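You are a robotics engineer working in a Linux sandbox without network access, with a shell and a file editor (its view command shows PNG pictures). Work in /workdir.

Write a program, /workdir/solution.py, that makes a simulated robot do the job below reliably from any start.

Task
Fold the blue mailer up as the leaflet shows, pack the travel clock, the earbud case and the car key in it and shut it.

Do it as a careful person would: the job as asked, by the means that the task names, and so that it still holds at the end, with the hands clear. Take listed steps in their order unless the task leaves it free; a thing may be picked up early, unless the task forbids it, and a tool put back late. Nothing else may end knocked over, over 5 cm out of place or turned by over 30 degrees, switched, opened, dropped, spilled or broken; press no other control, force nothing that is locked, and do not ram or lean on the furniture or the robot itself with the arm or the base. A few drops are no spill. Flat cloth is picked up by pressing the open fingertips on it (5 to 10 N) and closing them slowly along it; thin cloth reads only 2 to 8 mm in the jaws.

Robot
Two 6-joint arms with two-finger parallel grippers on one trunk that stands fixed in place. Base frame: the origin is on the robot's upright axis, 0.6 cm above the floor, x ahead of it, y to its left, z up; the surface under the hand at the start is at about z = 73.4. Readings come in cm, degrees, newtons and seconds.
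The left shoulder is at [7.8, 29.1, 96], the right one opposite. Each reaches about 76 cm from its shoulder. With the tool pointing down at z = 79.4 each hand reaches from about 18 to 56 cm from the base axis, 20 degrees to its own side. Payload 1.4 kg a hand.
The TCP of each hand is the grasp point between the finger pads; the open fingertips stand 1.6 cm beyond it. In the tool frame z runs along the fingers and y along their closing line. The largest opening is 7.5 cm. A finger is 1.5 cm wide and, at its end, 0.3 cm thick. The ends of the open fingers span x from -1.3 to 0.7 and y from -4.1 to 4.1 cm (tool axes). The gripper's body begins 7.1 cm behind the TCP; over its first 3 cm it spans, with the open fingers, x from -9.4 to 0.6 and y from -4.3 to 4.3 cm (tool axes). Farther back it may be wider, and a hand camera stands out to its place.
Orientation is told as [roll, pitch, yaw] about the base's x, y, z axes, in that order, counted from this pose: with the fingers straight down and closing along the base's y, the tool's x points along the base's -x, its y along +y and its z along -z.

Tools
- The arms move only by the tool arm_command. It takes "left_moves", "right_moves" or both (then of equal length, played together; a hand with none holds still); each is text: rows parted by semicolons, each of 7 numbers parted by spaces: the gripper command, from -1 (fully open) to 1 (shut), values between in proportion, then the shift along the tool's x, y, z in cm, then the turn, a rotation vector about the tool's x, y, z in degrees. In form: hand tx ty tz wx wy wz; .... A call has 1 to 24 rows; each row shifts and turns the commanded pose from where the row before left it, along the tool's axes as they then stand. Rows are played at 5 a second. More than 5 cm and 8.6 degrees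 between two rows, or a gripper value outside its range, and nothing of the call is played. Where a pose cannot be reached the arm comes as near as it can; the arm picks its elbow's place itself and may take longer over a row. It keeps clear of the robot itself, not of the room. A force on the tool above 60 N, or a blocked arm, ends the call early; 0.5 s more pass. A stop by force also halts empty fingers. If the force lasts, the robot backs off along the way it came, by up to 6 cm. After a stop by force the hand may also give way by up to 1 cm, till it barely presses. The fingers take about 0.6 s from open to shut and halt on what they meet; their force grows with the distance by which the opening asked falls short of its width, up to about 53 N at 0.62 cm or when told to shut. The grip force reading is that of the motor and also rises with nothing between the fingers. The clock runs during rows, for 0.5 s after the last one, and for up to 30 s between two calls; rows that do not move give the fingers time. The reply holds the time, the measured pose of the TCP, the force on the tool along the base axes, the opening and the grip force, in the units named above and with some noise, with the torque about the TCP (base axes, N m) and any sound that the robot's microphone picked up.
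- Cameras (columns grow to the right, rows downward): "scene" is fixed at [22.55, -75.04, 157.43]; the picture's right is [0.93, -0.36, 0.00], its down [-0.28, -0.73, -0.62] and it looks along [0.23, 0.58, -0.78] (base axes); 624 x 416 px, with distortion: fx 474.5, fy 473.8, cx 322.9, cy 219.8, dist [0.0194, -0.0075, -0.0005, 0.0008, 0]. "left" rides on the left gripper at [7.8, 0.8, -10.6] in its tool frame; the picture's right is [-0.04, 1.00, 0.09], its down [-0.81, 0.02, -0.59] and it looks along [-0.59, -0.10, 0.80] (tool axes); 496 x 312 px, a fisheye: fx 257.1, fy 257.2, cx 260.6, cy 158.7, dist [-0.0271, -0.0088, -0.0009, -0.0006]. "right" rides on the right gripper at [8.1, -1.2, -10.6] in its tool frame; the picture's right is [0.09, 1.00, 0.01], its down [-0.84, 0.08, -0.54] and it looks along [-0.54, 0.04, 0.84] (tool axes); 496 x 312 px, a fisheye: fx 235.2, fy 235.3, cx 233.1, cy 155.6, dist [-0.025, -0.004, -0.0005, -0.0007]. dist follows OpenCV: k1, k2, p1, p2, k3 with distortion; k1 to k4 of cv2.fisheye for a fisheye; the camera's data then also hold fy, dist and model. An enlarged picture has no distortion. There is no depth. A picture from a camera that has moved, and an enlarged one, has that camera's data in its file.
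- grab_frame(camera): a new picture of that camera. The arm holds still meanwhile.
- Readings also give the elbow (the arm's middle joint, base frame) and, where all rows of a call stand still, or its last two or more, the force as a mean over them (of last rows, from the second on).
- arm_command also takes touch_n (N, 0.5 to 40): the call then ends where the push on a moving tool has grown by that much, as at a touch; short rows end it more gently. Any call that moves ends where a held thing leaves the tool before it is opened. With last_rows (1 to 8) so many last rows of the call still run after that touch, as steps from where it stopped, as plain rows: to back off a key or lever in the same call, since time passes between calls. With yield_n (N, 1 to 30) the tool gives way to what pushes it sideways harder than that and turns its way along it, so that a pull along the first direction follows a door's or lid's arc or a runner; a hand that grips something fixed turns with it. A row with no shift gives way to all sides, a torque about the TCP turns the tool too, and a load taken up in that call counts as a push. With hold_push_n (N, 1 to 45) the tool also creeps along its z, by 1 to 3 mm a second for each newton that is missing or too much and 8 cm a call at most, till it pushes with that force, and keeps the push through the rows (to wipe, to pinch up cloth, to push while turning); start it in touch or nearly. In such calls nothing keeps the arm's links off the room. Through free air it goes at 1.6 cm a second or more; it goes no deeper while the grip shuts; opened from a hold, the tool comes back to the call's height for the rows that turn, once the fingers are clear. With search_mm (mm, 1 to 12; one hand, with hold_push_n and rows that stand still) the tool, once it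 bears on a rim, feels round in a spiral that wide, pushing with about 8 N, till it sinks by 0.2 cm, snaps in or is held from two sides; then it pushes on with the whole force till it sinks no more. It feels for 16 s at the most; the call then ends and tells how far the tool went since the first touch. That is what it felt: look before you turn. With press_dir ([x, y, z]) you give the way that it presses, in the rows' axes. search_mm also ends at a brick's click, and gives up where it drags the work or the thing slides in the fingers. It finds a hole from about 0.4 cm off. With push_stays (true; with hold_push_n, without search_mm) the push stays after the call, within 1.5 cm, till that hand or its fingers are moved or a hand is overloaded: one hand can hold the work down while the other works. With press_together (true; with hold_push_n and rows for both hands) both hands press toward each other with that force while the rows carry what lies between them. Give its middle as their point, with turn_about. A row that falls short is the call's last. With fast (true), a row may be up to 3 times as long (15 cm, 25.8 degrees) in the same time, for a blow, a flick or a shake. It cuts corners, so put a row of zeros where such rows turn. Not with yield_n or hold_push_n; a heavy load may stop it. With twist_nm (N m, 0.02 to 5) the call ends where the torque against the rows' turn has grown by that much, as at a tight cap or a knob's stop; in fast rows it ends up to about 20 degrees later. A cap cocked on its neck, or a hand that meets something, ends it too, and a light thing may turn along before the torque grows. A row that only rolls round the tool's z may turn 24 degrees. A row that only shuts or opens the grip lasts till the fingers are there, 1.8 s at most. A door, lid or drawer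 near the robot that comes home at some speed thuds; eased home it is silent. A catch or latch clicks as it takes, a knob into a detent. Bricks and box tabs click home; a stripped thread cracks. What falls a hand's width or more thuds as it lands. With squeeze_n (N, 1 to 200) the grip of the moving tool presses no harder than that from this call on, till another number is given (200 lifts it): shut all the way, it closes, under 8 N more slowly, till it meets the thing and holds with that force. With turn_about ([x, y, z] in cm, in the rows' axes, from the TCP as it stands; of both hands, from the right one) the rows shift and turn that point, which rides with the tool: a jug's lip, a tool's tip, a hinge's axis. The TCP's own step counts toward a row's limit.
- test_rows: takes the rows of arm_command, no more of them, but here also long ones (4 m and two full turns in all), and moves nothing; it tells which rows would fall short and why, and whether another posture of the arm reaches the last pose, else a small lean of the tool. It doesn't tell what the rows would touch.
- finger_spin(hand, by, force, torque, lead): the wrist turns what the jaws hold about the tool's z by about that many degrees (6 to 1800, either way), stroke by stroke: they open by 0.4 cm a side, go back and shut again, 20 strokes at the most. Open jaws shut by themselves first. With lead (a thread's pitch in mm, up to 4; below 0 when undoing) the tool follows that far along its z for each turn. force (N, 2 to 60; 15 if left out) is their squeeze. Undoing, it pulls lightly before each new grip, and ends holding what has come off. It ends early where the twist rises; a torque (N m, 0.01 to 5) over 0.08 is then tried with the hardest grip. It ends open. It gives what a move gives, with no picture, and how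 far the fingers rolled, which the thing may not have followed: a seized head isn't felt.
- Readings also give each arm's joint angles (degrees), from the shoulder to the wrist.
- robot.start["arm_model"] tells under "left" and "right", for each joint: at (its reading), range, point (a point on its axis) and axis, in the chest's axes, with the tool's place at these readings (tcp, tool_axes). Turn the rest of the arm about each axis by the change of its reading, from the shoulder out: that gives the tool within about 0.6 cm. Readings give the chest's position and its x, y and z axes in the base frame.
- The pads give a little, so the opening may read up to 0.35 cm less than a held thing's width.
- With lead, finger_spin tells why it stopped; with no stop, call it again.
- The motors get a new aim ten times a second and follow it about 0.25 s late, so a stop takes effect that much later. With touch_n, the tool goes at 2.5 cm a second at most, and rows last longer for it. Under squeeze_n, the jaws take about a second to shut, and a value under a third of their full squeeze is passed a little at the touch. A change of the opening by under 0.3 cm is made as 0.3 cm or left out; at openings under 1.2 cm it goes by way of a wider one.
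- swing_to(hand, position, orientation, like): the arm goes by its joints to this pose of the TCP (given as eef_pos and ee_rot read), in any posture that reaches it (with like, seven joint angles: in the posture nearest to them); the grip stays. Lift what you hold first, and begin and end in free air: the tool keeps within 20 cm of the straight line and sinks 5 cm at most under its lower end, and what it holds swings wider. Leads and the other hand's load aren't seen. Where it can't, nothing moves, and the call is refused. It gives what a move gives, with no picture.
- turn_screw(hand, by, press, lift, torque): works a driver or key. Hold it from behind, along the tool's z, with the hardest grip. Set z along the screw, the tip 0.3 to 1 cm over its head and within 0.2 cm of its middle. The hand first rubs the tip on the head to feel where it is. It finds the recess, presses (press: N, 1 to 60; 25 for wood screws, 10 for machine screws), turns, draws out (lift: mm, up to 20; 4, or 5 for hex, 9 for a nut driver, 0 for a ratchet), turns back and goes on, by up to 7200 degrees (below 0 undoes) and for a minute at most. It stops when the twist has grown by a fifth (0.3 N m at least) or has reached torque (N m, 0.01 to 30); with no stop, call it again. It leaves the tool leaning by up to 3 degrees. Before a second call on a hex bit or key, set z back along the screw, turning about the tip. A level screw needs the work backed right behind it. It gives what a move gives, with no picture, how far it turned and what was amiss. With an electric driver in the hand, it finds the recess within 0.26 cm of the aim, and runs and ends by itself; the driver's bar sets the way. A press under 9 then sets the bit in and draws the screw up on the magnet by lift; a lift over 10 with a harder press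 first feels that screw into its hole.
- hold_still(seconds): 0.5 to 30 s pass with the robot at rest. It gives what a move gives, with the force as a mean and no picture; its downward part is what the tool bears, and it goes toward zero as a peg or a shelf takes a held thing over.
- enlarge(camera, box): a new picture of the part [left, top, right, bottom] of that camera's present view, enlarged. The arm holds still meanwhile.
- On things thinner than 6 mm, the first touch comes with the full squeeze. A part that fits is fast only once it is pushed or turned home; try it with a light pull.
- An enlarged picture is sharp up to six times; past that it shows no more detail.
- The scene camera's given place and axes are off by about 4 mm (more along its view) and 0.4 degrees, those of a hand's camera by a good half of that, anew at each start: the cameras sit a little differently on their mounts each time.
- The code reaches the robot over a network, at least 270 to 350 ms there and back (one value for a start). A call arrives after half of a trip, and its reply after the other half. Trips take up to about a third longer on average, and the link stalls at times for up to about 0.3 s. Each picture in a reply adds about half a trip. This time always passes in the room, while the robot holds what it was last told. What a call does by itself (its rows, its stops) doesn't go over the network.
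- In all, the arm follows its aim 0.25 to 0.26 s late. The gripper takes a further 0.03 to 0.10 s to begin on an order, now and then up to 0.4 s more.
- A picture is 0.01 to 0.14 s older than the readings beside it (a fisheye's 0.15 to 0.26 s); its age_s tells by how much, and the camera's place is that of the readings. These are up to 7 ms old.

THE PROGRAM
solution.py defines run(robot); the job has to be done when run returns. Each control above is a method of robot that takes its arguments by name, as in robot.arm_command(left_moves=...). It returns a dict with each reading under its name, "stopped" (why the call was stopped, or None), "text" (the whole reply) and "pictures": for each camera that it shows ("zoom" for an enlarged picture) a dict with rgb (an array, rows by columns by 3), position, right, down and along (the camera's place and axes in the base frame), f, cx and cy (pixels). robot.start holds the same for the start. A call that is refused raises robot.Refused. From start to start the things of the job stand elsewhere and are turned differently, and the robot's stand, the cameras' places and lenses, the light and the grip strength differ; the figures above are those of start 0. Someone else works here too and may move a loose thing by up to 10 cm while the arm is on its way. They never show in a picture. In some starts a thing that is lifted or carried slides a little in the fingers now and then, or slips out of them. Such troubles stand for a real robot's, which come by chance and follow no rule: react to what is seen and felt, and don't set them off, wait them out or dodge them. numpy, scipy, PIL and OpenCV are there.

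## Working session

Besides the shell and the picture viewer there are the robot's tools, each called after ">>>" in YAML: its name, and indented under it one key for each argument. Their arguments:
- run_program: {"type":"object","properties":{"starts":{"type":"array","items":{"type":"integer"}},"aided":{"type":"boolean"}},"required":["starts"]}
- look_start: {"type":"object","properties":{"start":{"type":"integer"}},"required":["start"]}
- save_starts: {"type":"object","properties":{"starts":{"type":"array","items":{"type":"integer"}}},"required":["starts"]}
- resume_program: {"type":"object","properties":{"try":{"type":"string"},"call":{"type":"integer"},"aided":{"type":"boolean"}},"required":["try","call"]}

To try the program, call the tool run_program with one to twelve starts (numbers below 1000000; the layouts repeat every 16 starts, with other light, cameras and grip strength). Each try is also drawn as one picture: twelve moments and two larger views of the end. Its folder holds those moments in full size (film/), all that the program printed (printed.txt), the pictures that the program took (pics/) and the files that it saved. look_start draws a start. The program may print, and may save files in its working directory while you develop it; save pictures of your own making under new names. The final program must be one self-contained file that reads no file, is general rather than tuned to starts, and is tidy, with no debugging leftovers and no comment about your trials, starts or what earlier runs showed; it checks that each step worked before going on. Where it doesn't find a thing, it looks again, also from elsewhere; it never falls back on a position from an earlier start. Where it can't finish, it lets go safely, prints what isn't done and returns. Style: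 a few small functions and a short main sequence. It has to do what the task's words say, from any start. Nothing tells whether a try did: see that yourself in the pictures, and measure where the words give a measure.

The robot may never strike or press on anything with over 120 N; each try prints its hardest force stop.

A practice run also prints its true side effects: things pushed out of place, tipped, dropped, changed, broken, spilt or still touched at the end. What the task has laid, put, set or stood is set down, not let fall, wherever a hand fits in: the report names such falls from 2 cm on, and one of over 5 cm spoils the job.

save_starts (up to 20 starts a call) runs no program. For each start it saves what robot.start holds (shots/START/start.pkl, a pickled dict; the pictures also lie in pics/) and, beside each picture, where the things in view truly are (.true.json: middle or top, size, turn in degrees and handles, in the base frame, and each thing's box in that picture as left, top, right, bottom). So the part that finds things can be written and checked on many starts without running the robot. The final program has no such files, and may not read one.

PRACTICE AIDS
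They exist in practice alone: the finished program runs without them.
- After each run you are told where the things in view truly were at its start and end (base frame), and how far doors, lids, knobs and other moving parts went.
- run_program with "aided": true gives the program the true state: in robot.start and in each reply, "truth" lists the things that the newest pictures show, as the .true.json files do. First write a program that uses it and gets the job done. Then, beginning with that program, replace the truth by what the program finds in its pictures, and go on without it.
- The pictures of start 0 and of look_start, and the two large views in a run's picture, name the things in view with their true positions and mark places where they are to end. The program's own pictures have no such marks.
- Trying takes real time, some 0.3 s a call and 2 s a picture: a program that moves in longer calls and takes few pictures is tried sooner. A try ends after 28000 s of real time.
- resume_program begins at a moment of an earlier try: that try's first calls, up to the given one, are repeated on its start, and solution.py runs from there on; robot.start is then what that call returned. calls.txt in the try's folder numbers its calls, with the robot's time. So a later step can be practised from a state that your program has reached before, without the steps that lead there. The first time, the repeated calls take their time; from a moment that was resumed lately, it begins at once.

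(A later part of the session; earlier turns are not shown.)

```bash
cd /workdir; cat dev/ops.py; cat dev/mk.sh; cat dev/dry.py
```

```text
HINGE = {'F': (None, (0, -5.9), -90), 'B': (None, (0, 5.9), 90), 'lid': ('B', (0, 12.21), 90), 'flap': ('lid', (0, 23.67), 90)}
for n, m, o in (('l', -1, 180), ('r', 1, 0)):
    HINGE.update({n + 'fe': ('F', (9.48 * m, -9), o), n + 'be': ('B', (9.48 * m, 9), o), n + 'o': (None, (9.83 * m, 0), o), n + 't': (n + 'o', (16.12 * m, 0), o), n + 'i': (n + 't', (16.82 * m, 0), o), n + 'w': ('lid', (8.69 * m, 19), o)})
def fold(name, **ang):
    if name is None: return np.eye(4)
    up, p, o = HINGE[name]; return fold(up, **ang) @ about([*p, 0], np.r_[cs(o - 90), 0] * ang.get(name, 0))
def on(T, k): return (T @ k[0],) + tuple(k[1:])
def hold(x, c, p, lean, head, F=20):
    x.go(**{c: [key([*p, z], lean, head) for z in (9, 2, 1, .5)] + [key([*p, .15], lean, head) + ([0, 0, -f],) for f in np.linspace(0, F, 4)]}, wait=1, say='hold'); x.look('held')
    return lambda: x.go(**{c: [key([*p, z], lean, head) for z in (0, 0, 1, 9)]})
def lift(x, c, hinge, out, length, head, top=60, lean=7, gap=4, push=8, ft=5):
    d = cs(out); f = -1 if cs(head - 90) @ d < 0 else 1; before = dict(x.ang)
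    k = lambda r, z, Fr=0, Fz=0: key([*(hinge + r * d), z], lean * d, head, gap, f) + ([*Fr * d, Fz],)
    x.go(**{c: [k(length + .4, 10), k(length + .4, 1)]}, wait=1)
    x.go(**{c: [k(length + .4, -.15, 0, -7)] * 2 + [k(length, -.15, -push, -z) for z in np.linspace(7, 4, 4)]}, step=.5, wait=1, say='edge')
    x.go(**{c: [k(*(length * cs(a) - [0, .15]), *(-push * cs(a) + ft * min(1, a / 30) * cs(a + 90))) for a in np.linspace(0, top, 9)]}, say='top'); x.look('top')
    x.go(**{c: [k(*(length + 2.5) * cs(top - 20)), k(length + 2, 9)]}); x.look('rel')
    assert max(x.ang[n] - before.get(n, 0) for n in x.ang) > 10
def gripF(f, r=2.5, gap=0, e=None, dv=0, m=0, psi=-26, dz=0): return on(mk([0, dv - 5.9 - r * cs(f)[0], dz + r * cs(f)[1]], rot('x', 90 - (f if e is None else e))) @ mk([-2, 0, 0], rot('y', psi)), key([0, 0, 0], (0, 0), 180, gap)) + ([0, 0, 0, -m, 0, 0],)
def front_wall(x, top=148, shift=-8):
    off = hold(x, 'l', (-3, -1.5), (-5, 28), 180); lift(x, 'r', np.array([-3, -5.9]), -90, 6.29, 180, top=65)
    f = x.ang['F']; grip = gripF
    x.go(r=[grip(40, 11, 3, 45), grip(f + 2, 8, 3, 33), grip(f + 3, 5, 3, 33), grip(f + 4, 2.5, 2, 33), grip(f + 4, 2.5, 0, 33)], step=1.2, wait=3, say='grip'); x.look('grip')
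    off(); x.go(l=key([-3, 24, 12], (0, 10), 180))
    x.go(r=[grip(a, dv=shift * (a - 33) / 27) for a in np.linspace(33, 60, 9)], wait=3, say='up'); x.look('up')
    for a0, a1 in ((60, 90), (90, 120), (120, top), (top, 120), (120, 80)):
        x.go(r=[grip(a) for a in np.linspace(a0, a1, 6)], wait=3, say=a1); x.look()
def carry(x, k, goal, c='r'):
    m = FLIP if x.flip else np.eye(4)
    if x.flip: goal = MIR @ goal @ FLIP
    x.go(**{c: [on(m @ inv(x.M) @ interp(x.M, goal, s) @ m, k) for s in np.linspace(0, 1, 9)[1:]]}, step=2, turn=5, wait=1, say='carry'); x.M = goal; x.look('carried')
def gripL(b, l, e, r=2.5, gap=0, f=None): return key([-1, *([5.9, 0] + 6.31 * cs(b) + 11.46 * cs(b + l) + r * cs(e if f is None else f))], (-5, 90 - e), 185, gap)
def take_flap(x):
    x.go(l=key([-3, 36, 12], (0, 15), 180, 4))
    if x.real: off = hold(x, 'r', (-3, 20), (-12, -26), 180); lift(x, 'l', np.array([-3, 23.67]), 90, 5.76, 180, top=65)
    f = x.ang['flap']; g = lambda f, r, gap, e: gripL(0, 0, e, r, gap, f)
    x.go(l=[g(60, 16, 3, 60), g(40, 11, 3, 45), g(f + 2, 7.5, 3, 33), g(f + 3, 5, 3, 33), g(f + 4, 2.5, 2, 33), g(f + 4, 2.5, 0, 33)], step=1.2, wait=3, say='grip'); x.look('grip')
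    if x.real: off()
def back_wall(x):
    off = hold(x, 'r', (-3, 1), (-5, -28), 180, F=14)
    for b0, b1 in ((0, 25), (25, 60), (60, 105)):
        x.go(l=[gripL(b, 0, 33 + .6 * b) for b in np.linspace(b0, b1, 7)], step=2, say=b1); x.look()
    off(); x.go(r=key([-3, -28, 12], (0, -28), 180)); x.look('off')
    x.go(l=[gripL(b, 0, 98) for b in np.linspace(105, 148, 7)], step=2, say='top'); x.look()
def back_wall(x):
    hold(x, 'r', (-3, .5), (-5, -28), 180, F=14)
    for b0, b1 in ((0, 25), (25, 60), (60, 95)):
        x.go(l=[gripL(b, 0, 33 + .35 * b) + ([0, *(1.3 * cs(b + 90) - b / 14 * cs(b))],) for b in np.linspace(b0, b1, 7)], step=2, say=b1); x.look()
    x.go(r=[key([-3, v, z], (-5, -28), 180) for v, z in ((.5, 0), (.5, 1), (-3, 8), (-25, 12))]); x.look('off')
    x.go(l=[on(mk([0, (b - 95) / 12, 0]), gripL(b, 0, b * .8 - 12)) + ([0, -max(0, 115 - b) / 10, -3 - max(0, 115 - b) / 5],) for b in np.linspace(95, 146, 9)], step=2, say='top'); x.look()
def back_wall(x):
    off = hold(x, 'r', (-3, 1.5), (-5, -16), 180, F=16)
    x.go(l=[gripL(b, 0, 33 + .35 * b) + ([0, *(1.3 * cs(b + 90))],) for b in np.linspace(0, 62, 9)], step=2, say='B'); x.look()
    x.go(l=[gripL(b, 0, 33 + .35 * b) for b in (50, 40, 30, 22)]); off(); x.look('rest'); G = lambda *a: gripF(*a, psi=-8)
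    x.go(r=[G(78, 10, 4), G(78, 2.5, 4), G(78)], wait=3, say='grip'); x.go(r=[G(a) for a in (65, 55, 45)]); x.look('F')
    for b0, b1 in ((62, 110), (110, 146)):
        x.go(l=[gripL(b, 0, 28 + .45 * b) + ([0, *(1.3 * cs(b + 90) - [0, 4])],) for b in np.linspace(b0, b1, 7)], step=2, say=b1); x.look()
    return G
def back_wall(x, held=False):
    if not held: hold(x, 'r', (-3, 1.5), (-5, -16), 180, F=16)
    for b0, b1 in ((0, 40), (40, 95)):
        x.go(l=[gripL(b, 0, 33 + .45 * b) + ([0, *(1.3 * cs(b + 90) + 6 * cs(b))],) for b in np.linspace(b0, b1, 9)], step=2, say='B'); x.look()
    x.go(l=[on(mk([0, 0, .5]), gripL(b, 0, 33 + .45 * b)) for b in (85, 70, 60, 48)])
    x.go(r=[key([-3, 1.5, z], (-5, -16), 180) for z in (0, 0, 1, 9)]); x.look('rest'); G = lambda *a: gripF(*a, psi=-8)
    x.go(r=[G(78, 10, 4), G(78, 2.5, 4), G(78)], wait=3, say='grip'); x.go(r=[G(a) for a in (65, 55)]); x.look('F')
    for b0, b1, dv in ((50, 110, 7), (110, 135, 3), (135, 148, 0)):
        S = np.linspace(0, 1, 20); sh = lambda s, z: mk([0, s * dv, z]); B = b0 + S * (b1 - b0)
        x.go(l=[on(sh(s, 1.2), gripL(b, 0, 33 + .5 * b)) + ([0, *(1.3 * cs(b + 90))],) for s, b in zip(S, B)], r=[on(sh(s, .2), G(np.interp(b, [110, 140], [55, 42]))) for s, b in zip(S, B)], step=4, say=b1); x.look()
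    x.go(l=[on(mk([0, 0, .8]), gripL(b, 0, 33 + .5 * b)) for b in np.linspace(140, 80, 7)]); x.look('back')
    x.go(r=[G(a) for a in (55, 65, 78)], l=[gripL(80, 0, 73, 2.5, 6)] * 3 + [gripL(80, 0, 73, 9, 6)]); x.look('free')
    return G
def ang(x, n): return x.ang.get(n if not x.flip or n in ('F', 'B', 'lid', 'flap') else 'lr'[n[0] == 'l'] + n[1:], 0)
def ear(x, back, top=145):
    n, w, m = ('rbe', 'B', 1) if back else ('rfe', 'F', -1)
    def k(a, off=0, up=0):
        p = app(fold(n, **{w: ang(x, w), n: a}), [13.9, m * 7.6, -.55 - off]); I = lambda *v: np.interp(a, [0, 90, 140], v)
        return key(p + [.4 * up, 0, up], (I(27, 25, 25), I(8, 0, 0)) if back else (I(5, 12, 28), I(-28, -18, 0)), I(-90, -125, -170) if back else -170)
    x.go(r=[k(0, 1.5, 14), k(0, 1.5)], wait=1); x.look('at')
    x.go(r=[k(a) for a in np.linspace(0, 90, 8)], say='90'); x.look()
    x.go(r=[k(a) for a in np.linspace(90, top, 6)], wait=1, say='top'); x.look()
    x.go(r=[k(a) for a in np.linspace(top, 90, 4)] + [k(75), k(75, 0, 10)]); x.look(n)
def gripI(o, e, r=2.5, gap=0, f=None): return on(mk([0, -1.5, 0]) @ mk(np.insert([9.83, 0] + 6.99 * cs(o) + r * cs(e if f is None else f), 1, 0), rot('y', 90 - e)), key([0, 0, 0], (0, -12), -90, gap))
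def raise_side(x):
    f = ang(x, 'ri'); g = lambda f, r, gap, e: gripI(0, e, r, gap, f)
    x.go(r=[g(60, 16, 3, 60), g(40, 11, 3, 45), g(f + 2, 8, 3, 33), g(f + 3, 5, 3, 33), g(f + 4, 2.5, 2, 33), g(f + 4, 2.5, 0, 33)], step=1.5, wait=3, say='grip'); x.look('grip')
    x.go(r=[gripI(2, e) for e in np.linspace(33, 110, 9)], say='i'); x.look()
    x.go(r=[gripI(o, 110) for o in np.linspace(0, 90, 9)], say='o'); x.look()
    x.go(r=[gripI(o, 110) for o in (70, 55)] + [gripI(55, 110, 2.5, 4)] * 2 + [gripI(55, 110, 9, 4)]); x.look('free')
def roll(x):
    o0, i0 = ang(x, 'ro'), ang(x, 'ri') + ang(x, 'rt')
    def k(o, t, i, off=0, gap=None):
        p = app(fold('ri', ro=o, rt=t, ri=i), [21.1, -.5, -.25 - off]); return key(p, (0, -25), -90, min(6, 10.1 - p[0]) if gap is None else gap, 1)
    x.go(r=[on(mk([0, 0, 6]), k(o0, 0, i0, 2, 6)), k(o0, 0, i0, 2, 6)]); x.look('at')
    x.go(r=[k(o0 + (90 - o0) * s, 0, i0 + (90 - i0) * s, 0, 6) for s in np.linspace(0, 1, 7)], say='180'); x.look()
    x.go(r=[k(90, 45 * s, 90) for s in np.linspace(0, 1, 5)], say='225'); x.look()
    x.go(r=[k(90, 45 + 30 * s, 90 + 13 * s) for s in np.linspace(0, 1, 7)], wait=2, say='268'); x.look()
    x.go(r=key([9.48, -.5, 2.2], (0, -25), -90, 0), wait=3, say='shut'); x.look()
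def nudge(x, w, top=90):
    a0 = ang(x, w)
    k = (lambda a, up=0: key(app(fold('F', F=a), [6, -10.5, -.45]) + [0, 0, up], (15, -15), -170)) if w == 'F' else (lambda a, up=0: key(app(fold('B', B=a), [7, 10.5, -.45]) + [1.5 * up, 0, .5 * up], (50, 8), -175))
    x.go(r=[k(a0 - 15, 9), k(a0 - 15)] + [k(a) for a in np.linspace(a0, top, 5)], wait=1, say='nudge'); x.look()
    x.go(r=[k(a) for a in np.linspace(top, 55, 5)] + [k(55, 9)]); x.look('nudged')
def unhold(x, c='l', p=(-3, 0), lean=(-22, -15), head=-135): x.go(**{c: [key([*p, z], lean, head) for z in (0, 0, 1, 13)]})
def kear(z, gap, F=0): return key([10.4, 0, z], (25, 0), 180, gap, tip=(-3.2, -.25)) + ([0, 0, -F],)
def press_ears(x):
    x.go(r=[kear(14, 7.5), kear(7.5, 7.5)], wait=1)
    x.go(r=[kear(6.4, 7.5, 2)], step=.5, wait=1, say='on'); x.look('on')
    x.go(r=[kear(z, g, 4) for z, g in ((6.3, 6.5), (6.15, 5.5), (5.9, 4.5), (5.6, 3.5), (5.3, 2.7))], step=.5, wait=2, say='drawn'); x.look('drawn')
HB = ((-2, -3), (-8, -42), 180)
def back_wall(x, top=118):
    hold(x, 'r', *HB, F=13)
    for b0, b1 in ((0, 40), (40, 90), (90, top)):
        x.go(l=[gripL(b, 0, 33 + .47 * b) + ([0, *(1.3 * cs(b + 90) + np.interp(b, [30, 90], [5, 2]) * cs(b))],) for b in np.linspace(b0, b1, 9)], step=2, say='B'); x.look()
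    x.go(l=[on(mk([0, 0, .5]), gripL(b, 0, 50 + .3 * b)) for b in np.linspace(top - 8, 62, 6)] + [gripL(62, 0, 70, 2.5, 6)] * 3 + [gripL(62, 0, 70, 9, 6)]); x.look('free')
def press_back(x):
    k = lambda a, F=0, back=0: on(mk([0, back, .4 * back]), key(app(fold('B', B=a), [-2, 11.2, -.3]), (-5, np.interp(a, [55, 135], [62, 8])), 180)) + ([0, -.2 * F, -F],)
    x.go(l=[key([-2, 29, 23], (-5, 40), 180), k(45, 0, 17), k(45)]); x.look('at')
    x.go(l=[k(a) for a in np.linspace(55, 132, 10)], wait=1, say=132); x.look()
    x.go(r=[key([-2, v, z], (-8, l), 180) for v, z, l in ((-3, 0, -42), (-3, 1, -42), (-9, 4, -45), (-18, 6, -45))]); x.look('out')
    for a, F in ((143, 6), (150, 16), (157, 22), (163, 25)):
        x.go(l=[k(a, F)], step=.3, wait=1, say=a); x.look()
    x.go(l=[k(a) for a in np.linspace(145, 65, 12)] + [k(65, 0, 8)]); x.look('rest')
def front_wall(x):
    f = x.ang['F']; grip = gripF
    x.go(r=[grip(40, 11, 3, 45), grip(f + 2, 8, 3, 33), grip(f + 3, 5, 3, 33), grip(f + 4, 2.5, 2, 33), grip(f + 4, 2.5, 0, 33)], step=1.2, wait=3, say='grip'); x.look('grip')
    x.go(l=key([-10, 30, 14], (0, 20), 180))
    x.go(r=[grip(a, dz=.3) for a in np.linspace(33, 97, 12)], wait=1, say='up'); x.look('up')
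    x.go(r=[grip(a, dz=.3) for a in np.linspace(90, 55, 5)])
    carry(x, grip(55, dz=.3), mk([39, -1, x.z], rot('z', -35)))
    x.go(r=[grip(52, 2.5, 4)] * 3 + [grip(52, 10, 4)]); x.go(r=key([26, 0, 14], (15, 0), -110), M=mk([36, 0, x.z], rot('z', -90))); x.look('free')
def holdF(f, r=3, gap=0, dz=.2, F=0): return on(mk([0, -5.9 - r * cs(f)[0], dz + r * cs(f)[1]], rot('x', 90 - f)) @ mk([-6, 0, 0], rot('y', -30)), key([0, 0, 0], (0, 0), 180, gap)) + ([0, 0, -F],)
def turn_front(x):
    f = x.ang['F'] + 3
    x.go(l=[key([-22, -5, 18], (-10, -10), 180, 4), holdF(f + 10, 13, 4), holdF(f, 9, 4), holdF(f, 3, 4), holdF(f)], wait=3, say='grip'); x.look('grip')
    x.go(l=[holdF(a) for a in np.linspace(f, 82, 5)])
    carry(x, holdF(82), mk([39, 0, x.z], rot('z', -90)), 'l')
def front_wall(x):
    f = x.ang['F']; grip = lambda *a, **k: gripF(*a, psi=-12, **k)
    x.go(r=[grip(40, 11, 3, 45), grip(f + 2, 8, 3, 33), grip(f + 3, 5, 3, 33), grip(f + 4, 2.5, 2, 33), grip(f + 4, 2.5, 0, 33)], step=1.2, wait=3, say='grip'); x.look('grip')
    x.go(l=key([-10, 30, 14], (0, 20), 180))
    x.go(r=[grip(a, dz=.3) for a in np.linspace(33, 100, 12)], wait=1, say='up'); x.look('up')
    x.go(r=[grip(a, dz=.3) for a in np.linspace(90, 55, 5)])
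    carry(x, grip(55, dz=.3), mk([43, -1, x.z], rot('z', -45)))
    x.go(r=[grip(52, 2.5, 4)] * 3 + [grip(52, 10, 4)]); x.go(r=key([26, 0, 14], (15, 0), -110), M=mk([36, 0, x.z], rot('z', -90))); x.look('free')
def holdF(f, r=3, gap=0, dz=.2, F=0): return on(mk([0, -5.9 - r * cs(f)[0], dz + r * cs(f)[1]], rot('x', 90 - f)) @ mk([-5, 0, 0], rot('y', -22)), key([0, 0, 0], (0, 0), 180, gap)) + ([0, 0, -F],)
def turn_front(x):
    f = x.ang['F'] + 3
    x.go(l=[key([-16, -8, 19], (-10, -20), 180, 4), holdF(f + 10, 13, 4), holdF(f, 9, 4), holdF(f, 3, 4), holdF(f)], wait=3, say='grip'); x.look('grip')
    x.go(l=[holdF(a) for a in np.linspace(f, 82, 5)])
    carry(x, holdF(82), mk([39, 0, x.z], rot('z', -90)), 'l')
def ear(x, back, top=152):
    n, w, m = ('rbe', 'B', 1) if back else ('rfe', 'F', -1); a0 = ang(x, n)
    def k(a, off=0, up=0):
        p = app(fold(n, **{w: 87, n: a}), [13.9, m * 8.9, -.5 - off]); I = lambda *v: np.interp(a, [-40, 0, 90, 140], v)
        return key(p + [up, 0, .6 * up], (I(38, 38, 33, 30), I(5, 0, -12, -20)) if back else (30, I(-10, -10, -10, 0)), -165)
    x.go(r=[on(mk([0, 2.3 * m, 0]), k(a0, 0, up)) for up in (10, 0)], wait=1); x.look('at')
    x.go(r=[k(a) for a in np.linspace(a0, 90, 10)], say='90'); x.look()
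    x.go(r=[k(a) for a in np.linspace(90, top, 6)], wait=1, say='top'); x.look()
    x.go(r=[k(a) for a in np.linspace(top, 90, 4)] + [k(75), k(75, 0, 8)]); x.look(n)
def gripI(o, e, r=2.5, gap=0, f=None): return on(mk([0, -1.5, 0]) @ mk(np.insert([9.83, 0] + 6.99 * cs(o) + r * cs(e if f is None else f), 1, 0), rot('y', 90 - e)), key([0, 0, 0], (0, -15), -90, gap))
def raise_side(x):
    f = ang(x, 'ri'); g = lambda f, r, gap, e: gripI(0, e, r, gap, f); e = max(33, f)
    x.go(r=[g(60, 16, 3, 60), g(f + 10, 11, 3, e + 12), g(f + 2, 8, 3, e), g(f + 3, 5, 3, e), g(f + 4, 2.5, 2, e), g(f + 4, 2.5, 0, e)], step=1.5, wait=3, say='grip'); x.look('grip')
    x.go(r=[gripI(o, e + (85 - e) * o / 85) for o in np.linspace(0, 85, 9)], say='o'); x.look()
    x.go(r=[gripI(o, 80) for o in (65, 45)] + [gripI(45, 80, 2.5, 4)] * 2 + [gripI(45, 80, 9, 4)]); x.look('free')
def nudge(x):
    k = lambda a, out=0: key(app(fold('B', B=a), [12.3, 19.3, -.4]) + [out, 0, 0], (55, 0), -170)
    x.go(r=[k(100, 6), k(65, 5), k(65)] + [k(a) for a in (75, 85, 93)], wait=1, say='nudge'); x.look()
    x.go(r=[k(82), k(82, 5), k(100, 7)]); x.look('nudged')
def holdF2(f, r=3, gap=0, dz=0, F=0): return on(mk([0, -5.9 - r * cs(f)[0], dz + r * cs(f)[1]], rot('x', 90 - f)) @ mk([-6, 0, 0], rot('y', -36)), key([0, 0, 0], (0, 0), 180, gap)) + ([0, 0, -F],)
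EARS = {1: [(-37, 62, 10, -70), (0, 62, 5, -75), (45, 50, -10, -90), (90, 38, -35, -105), (130, 25, -45, -95)], 0: [(0, 15, -28, -160), (45, 30, -20, -130), (90, 30, -15, -135), (120, 30, 0, -165), (150, 35, 3, -170)]}
def ear(x, back, top=152):
    n, w, m = ('rbe', 'B', 1) if back else ('rfe', 'F', -1); a0 = ang(x, n); E = np.array(EARS[back])
    def k(a, off=0, up=0):
        p = app(fold(n, **{w: 87, n: a}), [13.9, m * 8.9, -.5 - off]); lu, lv, hd = [np.interp(a, E[:, 0], c) for c in E.T[1:]]
        return key(p + [up, 0, .6 * up], (lu, lv), hd)
    x.go(r=[k(a0, 1.5, 6), k(a0, 1.5)], wait=1); x.look('at')
    x.go(r=[k(a) for a in np.linspace(a0, 90, 10)], say='90'); x.look()
    x.go(r=[k(a) for a in np.linspace(90, top, 6)], wait=1, say='top'); x.look()
    x.go(r=[k(a) for a in np.linspace(top, 90, 4)] + [k(75), k(75, 0, 8)]); x.look(n)
def holdF2(f, r=3, gap=0, dz=0, F=0, e=None): return on(mk([0, -5.9 - r * cs(f)[0], dz + r * cs(f)[1]], rot('x', 90 - (e or f))) @ mk([-6, 0, 0], rot('y', -36)), key([0, 0, 0], (0, 0), 180, gap)) + ([0, 0, -F],)
EARS[1][:2] = [(-37, 60, 4, -70), (0, 60, 2, -75)]
def nudge(x):
    k = lambda a, out=0: key(app(fold('B', B=a), [12.3, 19.3, -.4]) + [out, 0, 0], (45, -8), -90)
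    x.go(r=[k(100, 6), k(68, 5), k(68)] + [k(a) for a in (75, 85, 91)], wait=1, say='nudge'); x.look()
    x.go(r=[k(82), k(82, 5), k(100, 7), key([22, 0, 17], (15, -20), -90)]); x.look('nudged')
def roll(x):
    o0, i0 = ang(x, 'ro'), ang(x, 'ri') + ang(x, 'rt')
    def k(o, t, i, off=0, gap=None):
        p = app(fold('ri', ro=o, rt=t, ri=i), [21.1, -1.5, -.3 - off]); return key(p, (np.interp(o + t + i, [50, 150], [55, 0]), -28), -90, min(6, 10.1 - p[0]) if gap is None else gap, 1)
    x.go(r=[on(mk([5, 0, 5]), k(o0, 0, i0, 2, 0)), k(o0, 0, i0, 2, 0)]); x.look('at')
    x.go(r=[k(o0 + (90 - o0) * min(1, 1.7 * s), 0, i0 + (90 - i0) * s, 0, 6 * s) for s in np.linspace(0, 1, 9)], say='180'); x.look()
    x.go(r=[k(90, 45 * s, 90) for s in np.linspace(0, 1, 5)], say='225'); x.look()
    x.go(r=[k(90, 45 + 30 * s, 90 + 13 * s) for s in np.linspace(0, 1, 7)], wait=2, say='268'); x.look()
    x.go(r=key([9.48, -1.5, 2.2], (0, -28), -90, 0), wait=3, say='shut'); x.look()
def roll(x, at=False):
    o0, i0 = ang(x, 'ro'), ang(x, 'ri') + ang(x, 'rt')
    def k(o, t, i, r, lean, gap=None, off=0):
        p = app(fold('ri', ro=o, rt=t, ri=i), [16.82 + r, -1.5, -.3 - off]); return key(p, (lean, -28), -90, min(6, 11 - p[0]) if gap is None else gap, 1)
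    if not at: x.go(r=[on(mk([5, 0, 5]), k(o0, 0, i0, 3, 55, 0, 2)), k(o0, 0, i0, 3, 55, 0, 2)]); x.look('at')
    x.go(r=[k(o0 + (90 - o0) * s, 0, i0, 3 - 1.8 * s, 55 - 35 * s, 0) for s in np.linspace(0, 1, 7)], say='up'); x.look()
    x.go(r=[k(90, 92 * s, min(42, i0 + 80 * s), 1.2 + .6 * s * s, 20 - 20 * s, 0) + (np.insert(-9 * cs(30 + 100 * s), 1, 0),) for s in np.linspace(0, 1, 10)], wait=1, say='t'); x.look()
    x.go(r=[k(90, 90, 42 + 18 * s, 2 + 2 * s, 0) for s in np.linspace(0, 1, 5)], say='240'); x.look()
    x.go(r=[k(90, 90, 60 + 25 * s, 4, 0) for s in np.linspace(0, 1, 7)], wait=2, say='268'); x.look()
    x.go(r=key([9.48, -1.5, 2.2], (0, -28), -90, 0), wait=3, say='shut'); x.look()
    x.go(r=[key([9.48, -1.5, 2.2], (0, -28), -90, 4)] * 3); x.look('open')
def roll(x, tmax=78, at=False):
    o0, i0 = ang(x, 'ro'), ang(x, 'ri') + ang(x, 'rt')
    def k(o, t, i, r, lean, gap=None, off=0):
        p = app(fold('ri', ro=o, rt=t, ri=i), [16.82 + r, -1.5, -.25 - off]); return key(p, (lean, -28), -90, 10.05 - p[0] if gap is None else gap, 1)
    if not at: x.go(r=[on(mk([5, 0, 5]), k(o0, 0, i0, 3, 55, 0, 2)), k(o0, 0, i0, 3, 55, 0, 2)]); x.look('at')
    x.go(r=[k(o0 + (90 - o0) * s, 0, i0, 3 - .8 * s, 55 - 35 * s, 4.5 * s * s) for s in np.linspace(0, 1, 7)], say='up'); x.look()
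    x.go(r=[k(90, tmax * s, i0 + (57 - i0) * min(1, 2 * s), 2.2 + 2.2 * s, 20 - 26 * s, 4.5) for s in np.linspace(0, 1, 10)], say='t'); x.look()
    x.go(r=[k(90, tmax + (68 - tmax) * s, 57 + 55 * s, 4.4 - .7 * s, -6 + 6 * s * s) for s in np.linspace(0, 1, 9)], wait=1, say='cage'); x.look()
    x.go(r=key([9.5, -1.5, 2.8], (0, -28), -90, 0), wait=3, say='shut'); x.look()
def click(x):
    c = lambda v, z, g, F=0: key([9.45, v, z], (0, -28), -90, g) + ([0, 0, -F],)
    x.go(r=[c(-1.5, 2.5, 0), c(-1.5, 2.4, 1.3), c(-1.5, 2.4, 3), c(-1.5, 2.4, 3), c(0, 8, 3), c(0, 8, 0), c(0, 8, 0)]); x.look('open')
    x.go(r=[c(0, 6.7, 0), c(0, 6.4, 0, 5), c(0, 6.4, 0, 10)], step=.4, wait=1, say='press')
    x.go(r=[c(0, 6.6, 0), c(0, 9, 0)]); x.look('clicked')
def holdS(z=3, g=0, F=0): return key([-9.48, -1.5, z], (0, -28), -90, g) + ([0, 0, -F],)
def holdS(z=3, g=0, F=0): return key([-9.48, -3.5, z], (0, -12), -90, g) + ([0, 0, -F],)
def holdL(l, gap=0, out=0, B=88): return on(fold('lid', B=B, lid=l) @ inv(fold('B', B=90)), key([5.2 + .87 * out, 5.75, 13.6 + .5 * out], (60, 0), 180, gap))
def wing(x, B=88):
    T = fold('B', B=B) @ inv(fold('B', B=90))
    def k(w, off=0, out=0):
        p = app(fold('rw', B=90, rw=w), [12.7, 18 + w / 70, -.25 - off]) + [.5 * out, 0, 0]
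        return on(T, key(p, (60, 0), 180, max(0, np.interp(w, [100, 160], [7.6, 6.3]) - p[1]), -1))
    x.go(r=[k(0, 1.5, 8), k(0, 1.5)]); x.look('at')
    x.go(r=[k(w) for w in np.linspace(0, 90, 9)], say='90'); x.look()
    x.go(r=[k(w) for w in np.linspace(90, 155, 7)], say='155'); x.look()
    x.go(r=[holdL(0)], wait=3, say='shut', squeeze_n=200); x.look()
def holdL(l, gap=0, out=0, B=88): return on(fold('lid', B=B, lid=l) @ inv(fold('B', B=90)), key([5.8 + .84 * out, 5.75 + .3 * gap, 14.5 + .54 * out], (57, 0), 180, gap))
def mir(k): return (FLIP @ k[0] @ MIR,) + tuple(k[1:])
def close(x):
    S = np.linspace(0, 52, 11)
    P = [holdL(a) for a in S] + [on(mk([0, d, 0]), holdL(52)) for d in (1, 2, 3, 4)]
    x.go(l=[mir(k) for k in P], r=P, wait=1, say='lid'); x.M = x.M @ mk([0, 4, 0]); x.look()
    x.go(r=[holdL(52, 2.2)] * 3 + [holdL(52, 2.2, 7)]); x.look('out')
    def k(l, f, off=0): return key(app(fold('flap', B=88, lid=l, flap=f), [2, 26.4, -.3 - off]), (25, np.interp(l + f, [45, 160], [-8, -35])), -160)
    x.go(r=[key([12, -4, 19], (30, -15), -160), k(52, -6, 3), k(52, -6, 1)]); x.look('at')
    x.go(r=[k(52, f) for f in np.linspace(-6, 110, 12)], wait=1, say='flap'); x.look()
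    S = np.linspace(52, 71, 7)
    x.go(l=[mir(holdL(a)) for a in S], r=[k(a, 110) for a in S], wait=1, say='in'); x.look()
    t = lambda l, off=0, F=0: key(app(fold('lid', B=88, lid=l), [2, 21.5, -.2 - off]), (20, -25), -160) + ([0, 0, -F],)
    x.go(r=[k(71, 100, 1), on(mk([0, -4, 0]), t(71, 3)), t(71, 2), t(71)], say='top'); x.look()
    x.go(l=[mir(holdL(71, 2.2))] * 3 + [mir(holdL(71, 2.2, 7))]); x.look('out')
    x.go(r=[t(a) for a in np.linspace(71, 92, 6)] + [t(92, 0, 5)], wait=1, say='shut'); x.look()
    x.go(r=[t(92), t(92, 1), t(92, 6)], wait=5); x.look('free')
def holdS2(z=3, g=0, F=0): return key([-9.48, 0, z], (0, -35), -90, g) + ([0, 0, -F],)
def gripT(f, gap=0, out=0, l=0): return on(fold('flap', B=88, lid=l, flap=f) @ inv(fold('B', B=90)), key([5.3 + out, 5.9, 20.6], (60, 0), 180, gap))
def flap(x, top=75):
    x.go(r=[gripT(-3, 4, 8), gripT(-3, 4), gripT(-3)], wait=3, say='grip', squeeze_n=200); x.look()
    x.go(r=[gripT(f) for f in np.linspace(0, top, 10)], wait=1, say='top'); x.look()
    x.go(r=[gripT(f) for f in (60, 50, 40)] + [gripT(40, 3)] * 3 + [gripT(40, 3, 7)]); x.look('rest')
def stop(dv=0, out=0): return key([1.5 - out, 6.75 + dv, 2.8 + .3 * out], (-58, 0), -90)
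def close(x):
    x.go(l=[stop(2, 16), stop(2), stop(-.4)], wait=1, say='stop'); x.look()
    l0, f0 = ang(x, 'lid'), ang(x, 'flap')
    def k(l, f, off=0, F=0):
        T = fold('flap', B=88, lid=l, flap=f); s = l + f
        return key(app(T, [0, 27.9, -.3 - off]), (np.interp(s, [35, 110, 160], [45, 25, 15]), np.interp(s, [35, 125, 175], [-12, -25, -38])), 0, np.interp(l, [30, 62], [7, 4.9]), 1) + ([0, *(-F * cs(88 + l))],)
    x.go(r=[on(mk([8, 0, 0]), k(l0, f0, 2)), k(l0, f0, 2)]); x.look('at')
    x.go(r=[k(l0 + (20 - l0) * s, f0 + (112 - f0) * s, 0, 4 * min(1, 3 * s)) for s in np.linspace(0, 1, 10)], wait=1, say='flap'); x.look()
    x.go(r=[k(l, 112, 0, 4) for l in np.linspace(20, 55, 8)], l=stop(0) + ([0, -2, 0],), wait=1, say='lid'); x.look()
    x.go(r=[k(l, 112, 0, 4) for l in np.linspace(55, 69, 5)], wait=1, say='in'); x.look()
    t = lambda l, off=0, F=0, g=6.5: key(app(fold('lid', B=88, lid=l), [0, 20.5, -.2 - off]), (15, np.interp(l, [69, 80], [-38, -5])), 0, g, -1) + ([0, 0, -F],)
    x.go(r=[t(69)] * 3, say='top'); x.look()
    x.go(r=[t(a) for a in np.linspace(69, 93, 8)] + [t(93, 0, 5)], wait=1, say='shut'); x.look()
    x.go(r=[t(92), t(92, 1), t(92, 6)], l=[stop(0)] * 4 + [stop(2)], wait=5); x.look('free')
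def close(x, at=False):
    if not at: x.go(l=[stop(2, 16), stop(2), stop(-.4)], wait=1, say='stop'); x.look()
    l0, f0 = ang(x, 'lid'), ang(x, 'flap')
    def k(l, f, off=0, F=0):
        p = app(fold('flap', B=90, lid=l, flap=f), [0, 27.4, -.3 - off]); d = app(fold('lid', B=90, lid=l), [0, 20.3, -.2 - max(0, 35 - l) / 10]) - p
        lean = min(np.interp(l, [0, 35], [-12, -5]), -np.degrees(np.arctan2(d[2], d[1])))
        return on(about(p, [-lean, 0, 0]), key(p, (np.interp(l, [0, 35], [45, 22]), 0), 0, min(7.4, np.linalg.norm(d)), 1)) + ([0, *(-F * cs(90 + l))],)
    if not at: x.go(r=[on(mk([8, 0, 0]), k(l0, f0, 2)), k(l0, f0, 2)]); x.look('at')
    x.go(r=[k(l0, f0, 1.5)] + [k(l0 + (35 - l0) * s * s, f0 + (90 - f0) * s, 0, 3 * min(1, 3 * s)) for s in np.linspace(0, 1, 10)], wait=1, say='flap'); x.look()
    x.go(r=[k(35 + 20 * s, 90 + 20 * s, 0, 4) for s in np.linspace(0, 1, 8)], l=stop(0) + ([0, -2, 0],), wait=1, say='lid'); x.look()
    x.go(r=[k(l, 110, 0, 4) for l in np.linspace(55, 69, 5)], wait=1, say='in'); x.look()
    t = lambda l, off=0, F=0, g=7: key(app(fold('lid', B=90, lid=l), [0, 20.3, -.2 - off]), (22, np.interp(l, [69, 80], [-25, -5])), 0, g, -1) + ([0, 0, -F],)
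    x.go(r=[t(a, g=np.interp(a, [69, 80], [5, 7])) for a in np.linspace(70, 80, 5)], say='top'); x.look()
    x.go(r=[t(a) for a in np.linspace(80, 91, 4)] + [t(91, 0, 5)], wait=1, say='shut'); x.look()
    x.go(r=[t(90), t(90, 1), t(90, 6)], l=[stop(0)] * 4 + [stop(2)], wait=5); x.look('free')
def flap(x):
    x.go(r=[gripT(-3, 4, 8), gripT(-3, 4), gripT(-3)], wait=3, say='grip', squeeze_n=200); x.look()
    x.go(r=[gripT(112 * s, l=-30 * s * s) for s in np.linspace(0, 1, 12)], wait=1, say='top'); x.look()
    x.go(r=[gripT(112 - 55 * s, l=-30 + 28 * s) for s in np.linspace(0, 1, 6)] + [gripT(57, 3, l=-2)] * 3 + [gripT(57, 3, 7, -2)]); x.look('rest')
def stop(dv=0, out=0): return key([1.5 - out, 7.05 + dv, 2.8 + .3 * out], (-58, 0), -90)
def close(x):
    x.go(l=[stop(2, 16), stop(2), stop()], wait=1, say='stop'); x.look(keep=True)
    def k(l, f, off=0, F=0):
        q = app(fold('lid', B=90, lid=l), [0, 20.8, -.2 - off]); d = q - app(fold('flap', B=90, lid=l, flap=f), [0, 27.9, -.35])
        lean = min(np.interp(l, [0, 50], [-15, 5]), -np.degrees(np.arctan2(d[2], d[1])))
        return on(about(q, [-lean, 0, 0]), key(q, (np.interp(l, [0, 50], [45, 25]), 0), 0, min(7.4, np.linalg.norm(d)), -1)) + ([0, *(-F * cs(90 + l))],)
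    p = lambda l, f, off=0: key(app(fold('flap', B=90, lid=l, flap=f), [0, 27, -.3 - off]), (np.interp(l, [0, 50], [45, 25]), np.interp(l, [0, 50], [-10, 5])), 0, 7.2, 1)
    l0, f0 = ang(x, 'lid'), ang(x, 'flap')
    x.go(r=[on(mk([8, 0, 0]), p(l0, f0, 2)), p(l0, f0, 2)]); x.look('at', keep=True)
    x.go(r=[p(l, f0) for l in np.linspace(l0, 25, 5)] + [k(l, 35) for l in (38, 46, 53)], wait=1, say='lid'); x.look(keep=True)
    S = stop() + ([0, -2, 0],)
    x.go(r=[k(53, 50 + 55 * s, 0, 4 * s) for s in np.linspace(0, 1, 8)], l=[stop()] * 5 + [S], wait=1, say='flap'); x.look(keep=True)
    x.settle(r=k(53, 105, 0, 4), l=S, say='settle'); x.look(keep=True)
    x.go(r=[k(53, 111, 0, 4)] + [k(l, 111, 0, 4) for l in np.linspace(55, 67, 5)], wait=1, say='in'); x.look(keep=True); x.bias.clear()
    t = lambda l, off=0, F=0, g=7: key(app(fold('lid', B=90, lid=l), [0, 20.8, -.2 - off]), (25, np.interp(l, [67, 78], [-25, -5])), 0, g, -1) + ([0, 0, -F],)
    x.go(r=[t(a, g=np.interp(a, [67, 78], [5, 7])) for a in np.linspace(69, 80, 5)], say='top'); x.look(keep=True)
    x.go(r=[t(a) for a in np.linspace(80, 91, 4)] + [t(91, 0, 2)], wait=1, say='shut'); x.look()
    x.go(r=[t(90), t(90, 1), t(90, 6)], l=[stop(0)] * 4 + [stop(2)], wait=5); x.look('free')
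#!/bin/sh
# mk.sh [RUN CALL]
cd /workdir
python3 -c "
import sys,glob,pickle
print('RESUME =',pickle.load(open(glob.glob('runs/%s*/states.pkl'%sys.argv[1])[0],'rb'))[int(sys.argv[2])] if sys.argv[1:] else None)" "$@" > /tmp/state.py
cat /tmp/state.py dev/kin.py dev/th8.py dev/h2.py dev/ops.py - > solution.py
cat >> solution.py <<'F'
def run(robot):
    try: main(X(robot))
    except Exception as e:
        import traceback; print(repr(e), [f.line[:70] for f in traceback.extract_tb(e.__traceback__)[1:-1]])
F
# kinematics-only dry run of solution.py from its embedded state
import sys,os
os.chdir('/tmp'); G={}; exec(compile(open('/workdir/solution.py').read(),'/workdir/solution.py','exec'),G); globals().update(G)
class R:
    start={}
    def hold_still(s,**k): pass
    def arm_command(s,**k):
        r={'text':'','stopped':None}
        for h in HANDS:
            T=x.cmd[h]; r.update({h+'_eef_pos':T[:3,3],h+'_ee_rot':Rot.from_matrix(T[:3,:3]@DOWN).as_euler('xyz',degrees=True),h+'_ft_force':0,h+'_torque':0,h+'_finger_gap':0,h+'_grip_force':0})
        return r
x=X(R()); x.dry=True
def look(tag='',*a,**k):
    if tag=='rest': x.ang['flap']=55
    if tag=='rel':
        for n in('li','ri'): x.ang[n]=x.ang.get(n,0)+28
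X.look=staticmethod(look)
go=X.go; X.go=lambda s,*a,say=None,**k: go(s,*a,**k)
try: main(x); print('dry ok')
except Exception as e:
    import traceback; print(repr(e), [f.line[:90] for f in traceback.extract_tb(e.__traceback__)[1:-1]],[f.lineno for f in traceback.extract_tb(e.__traceback__)])
```

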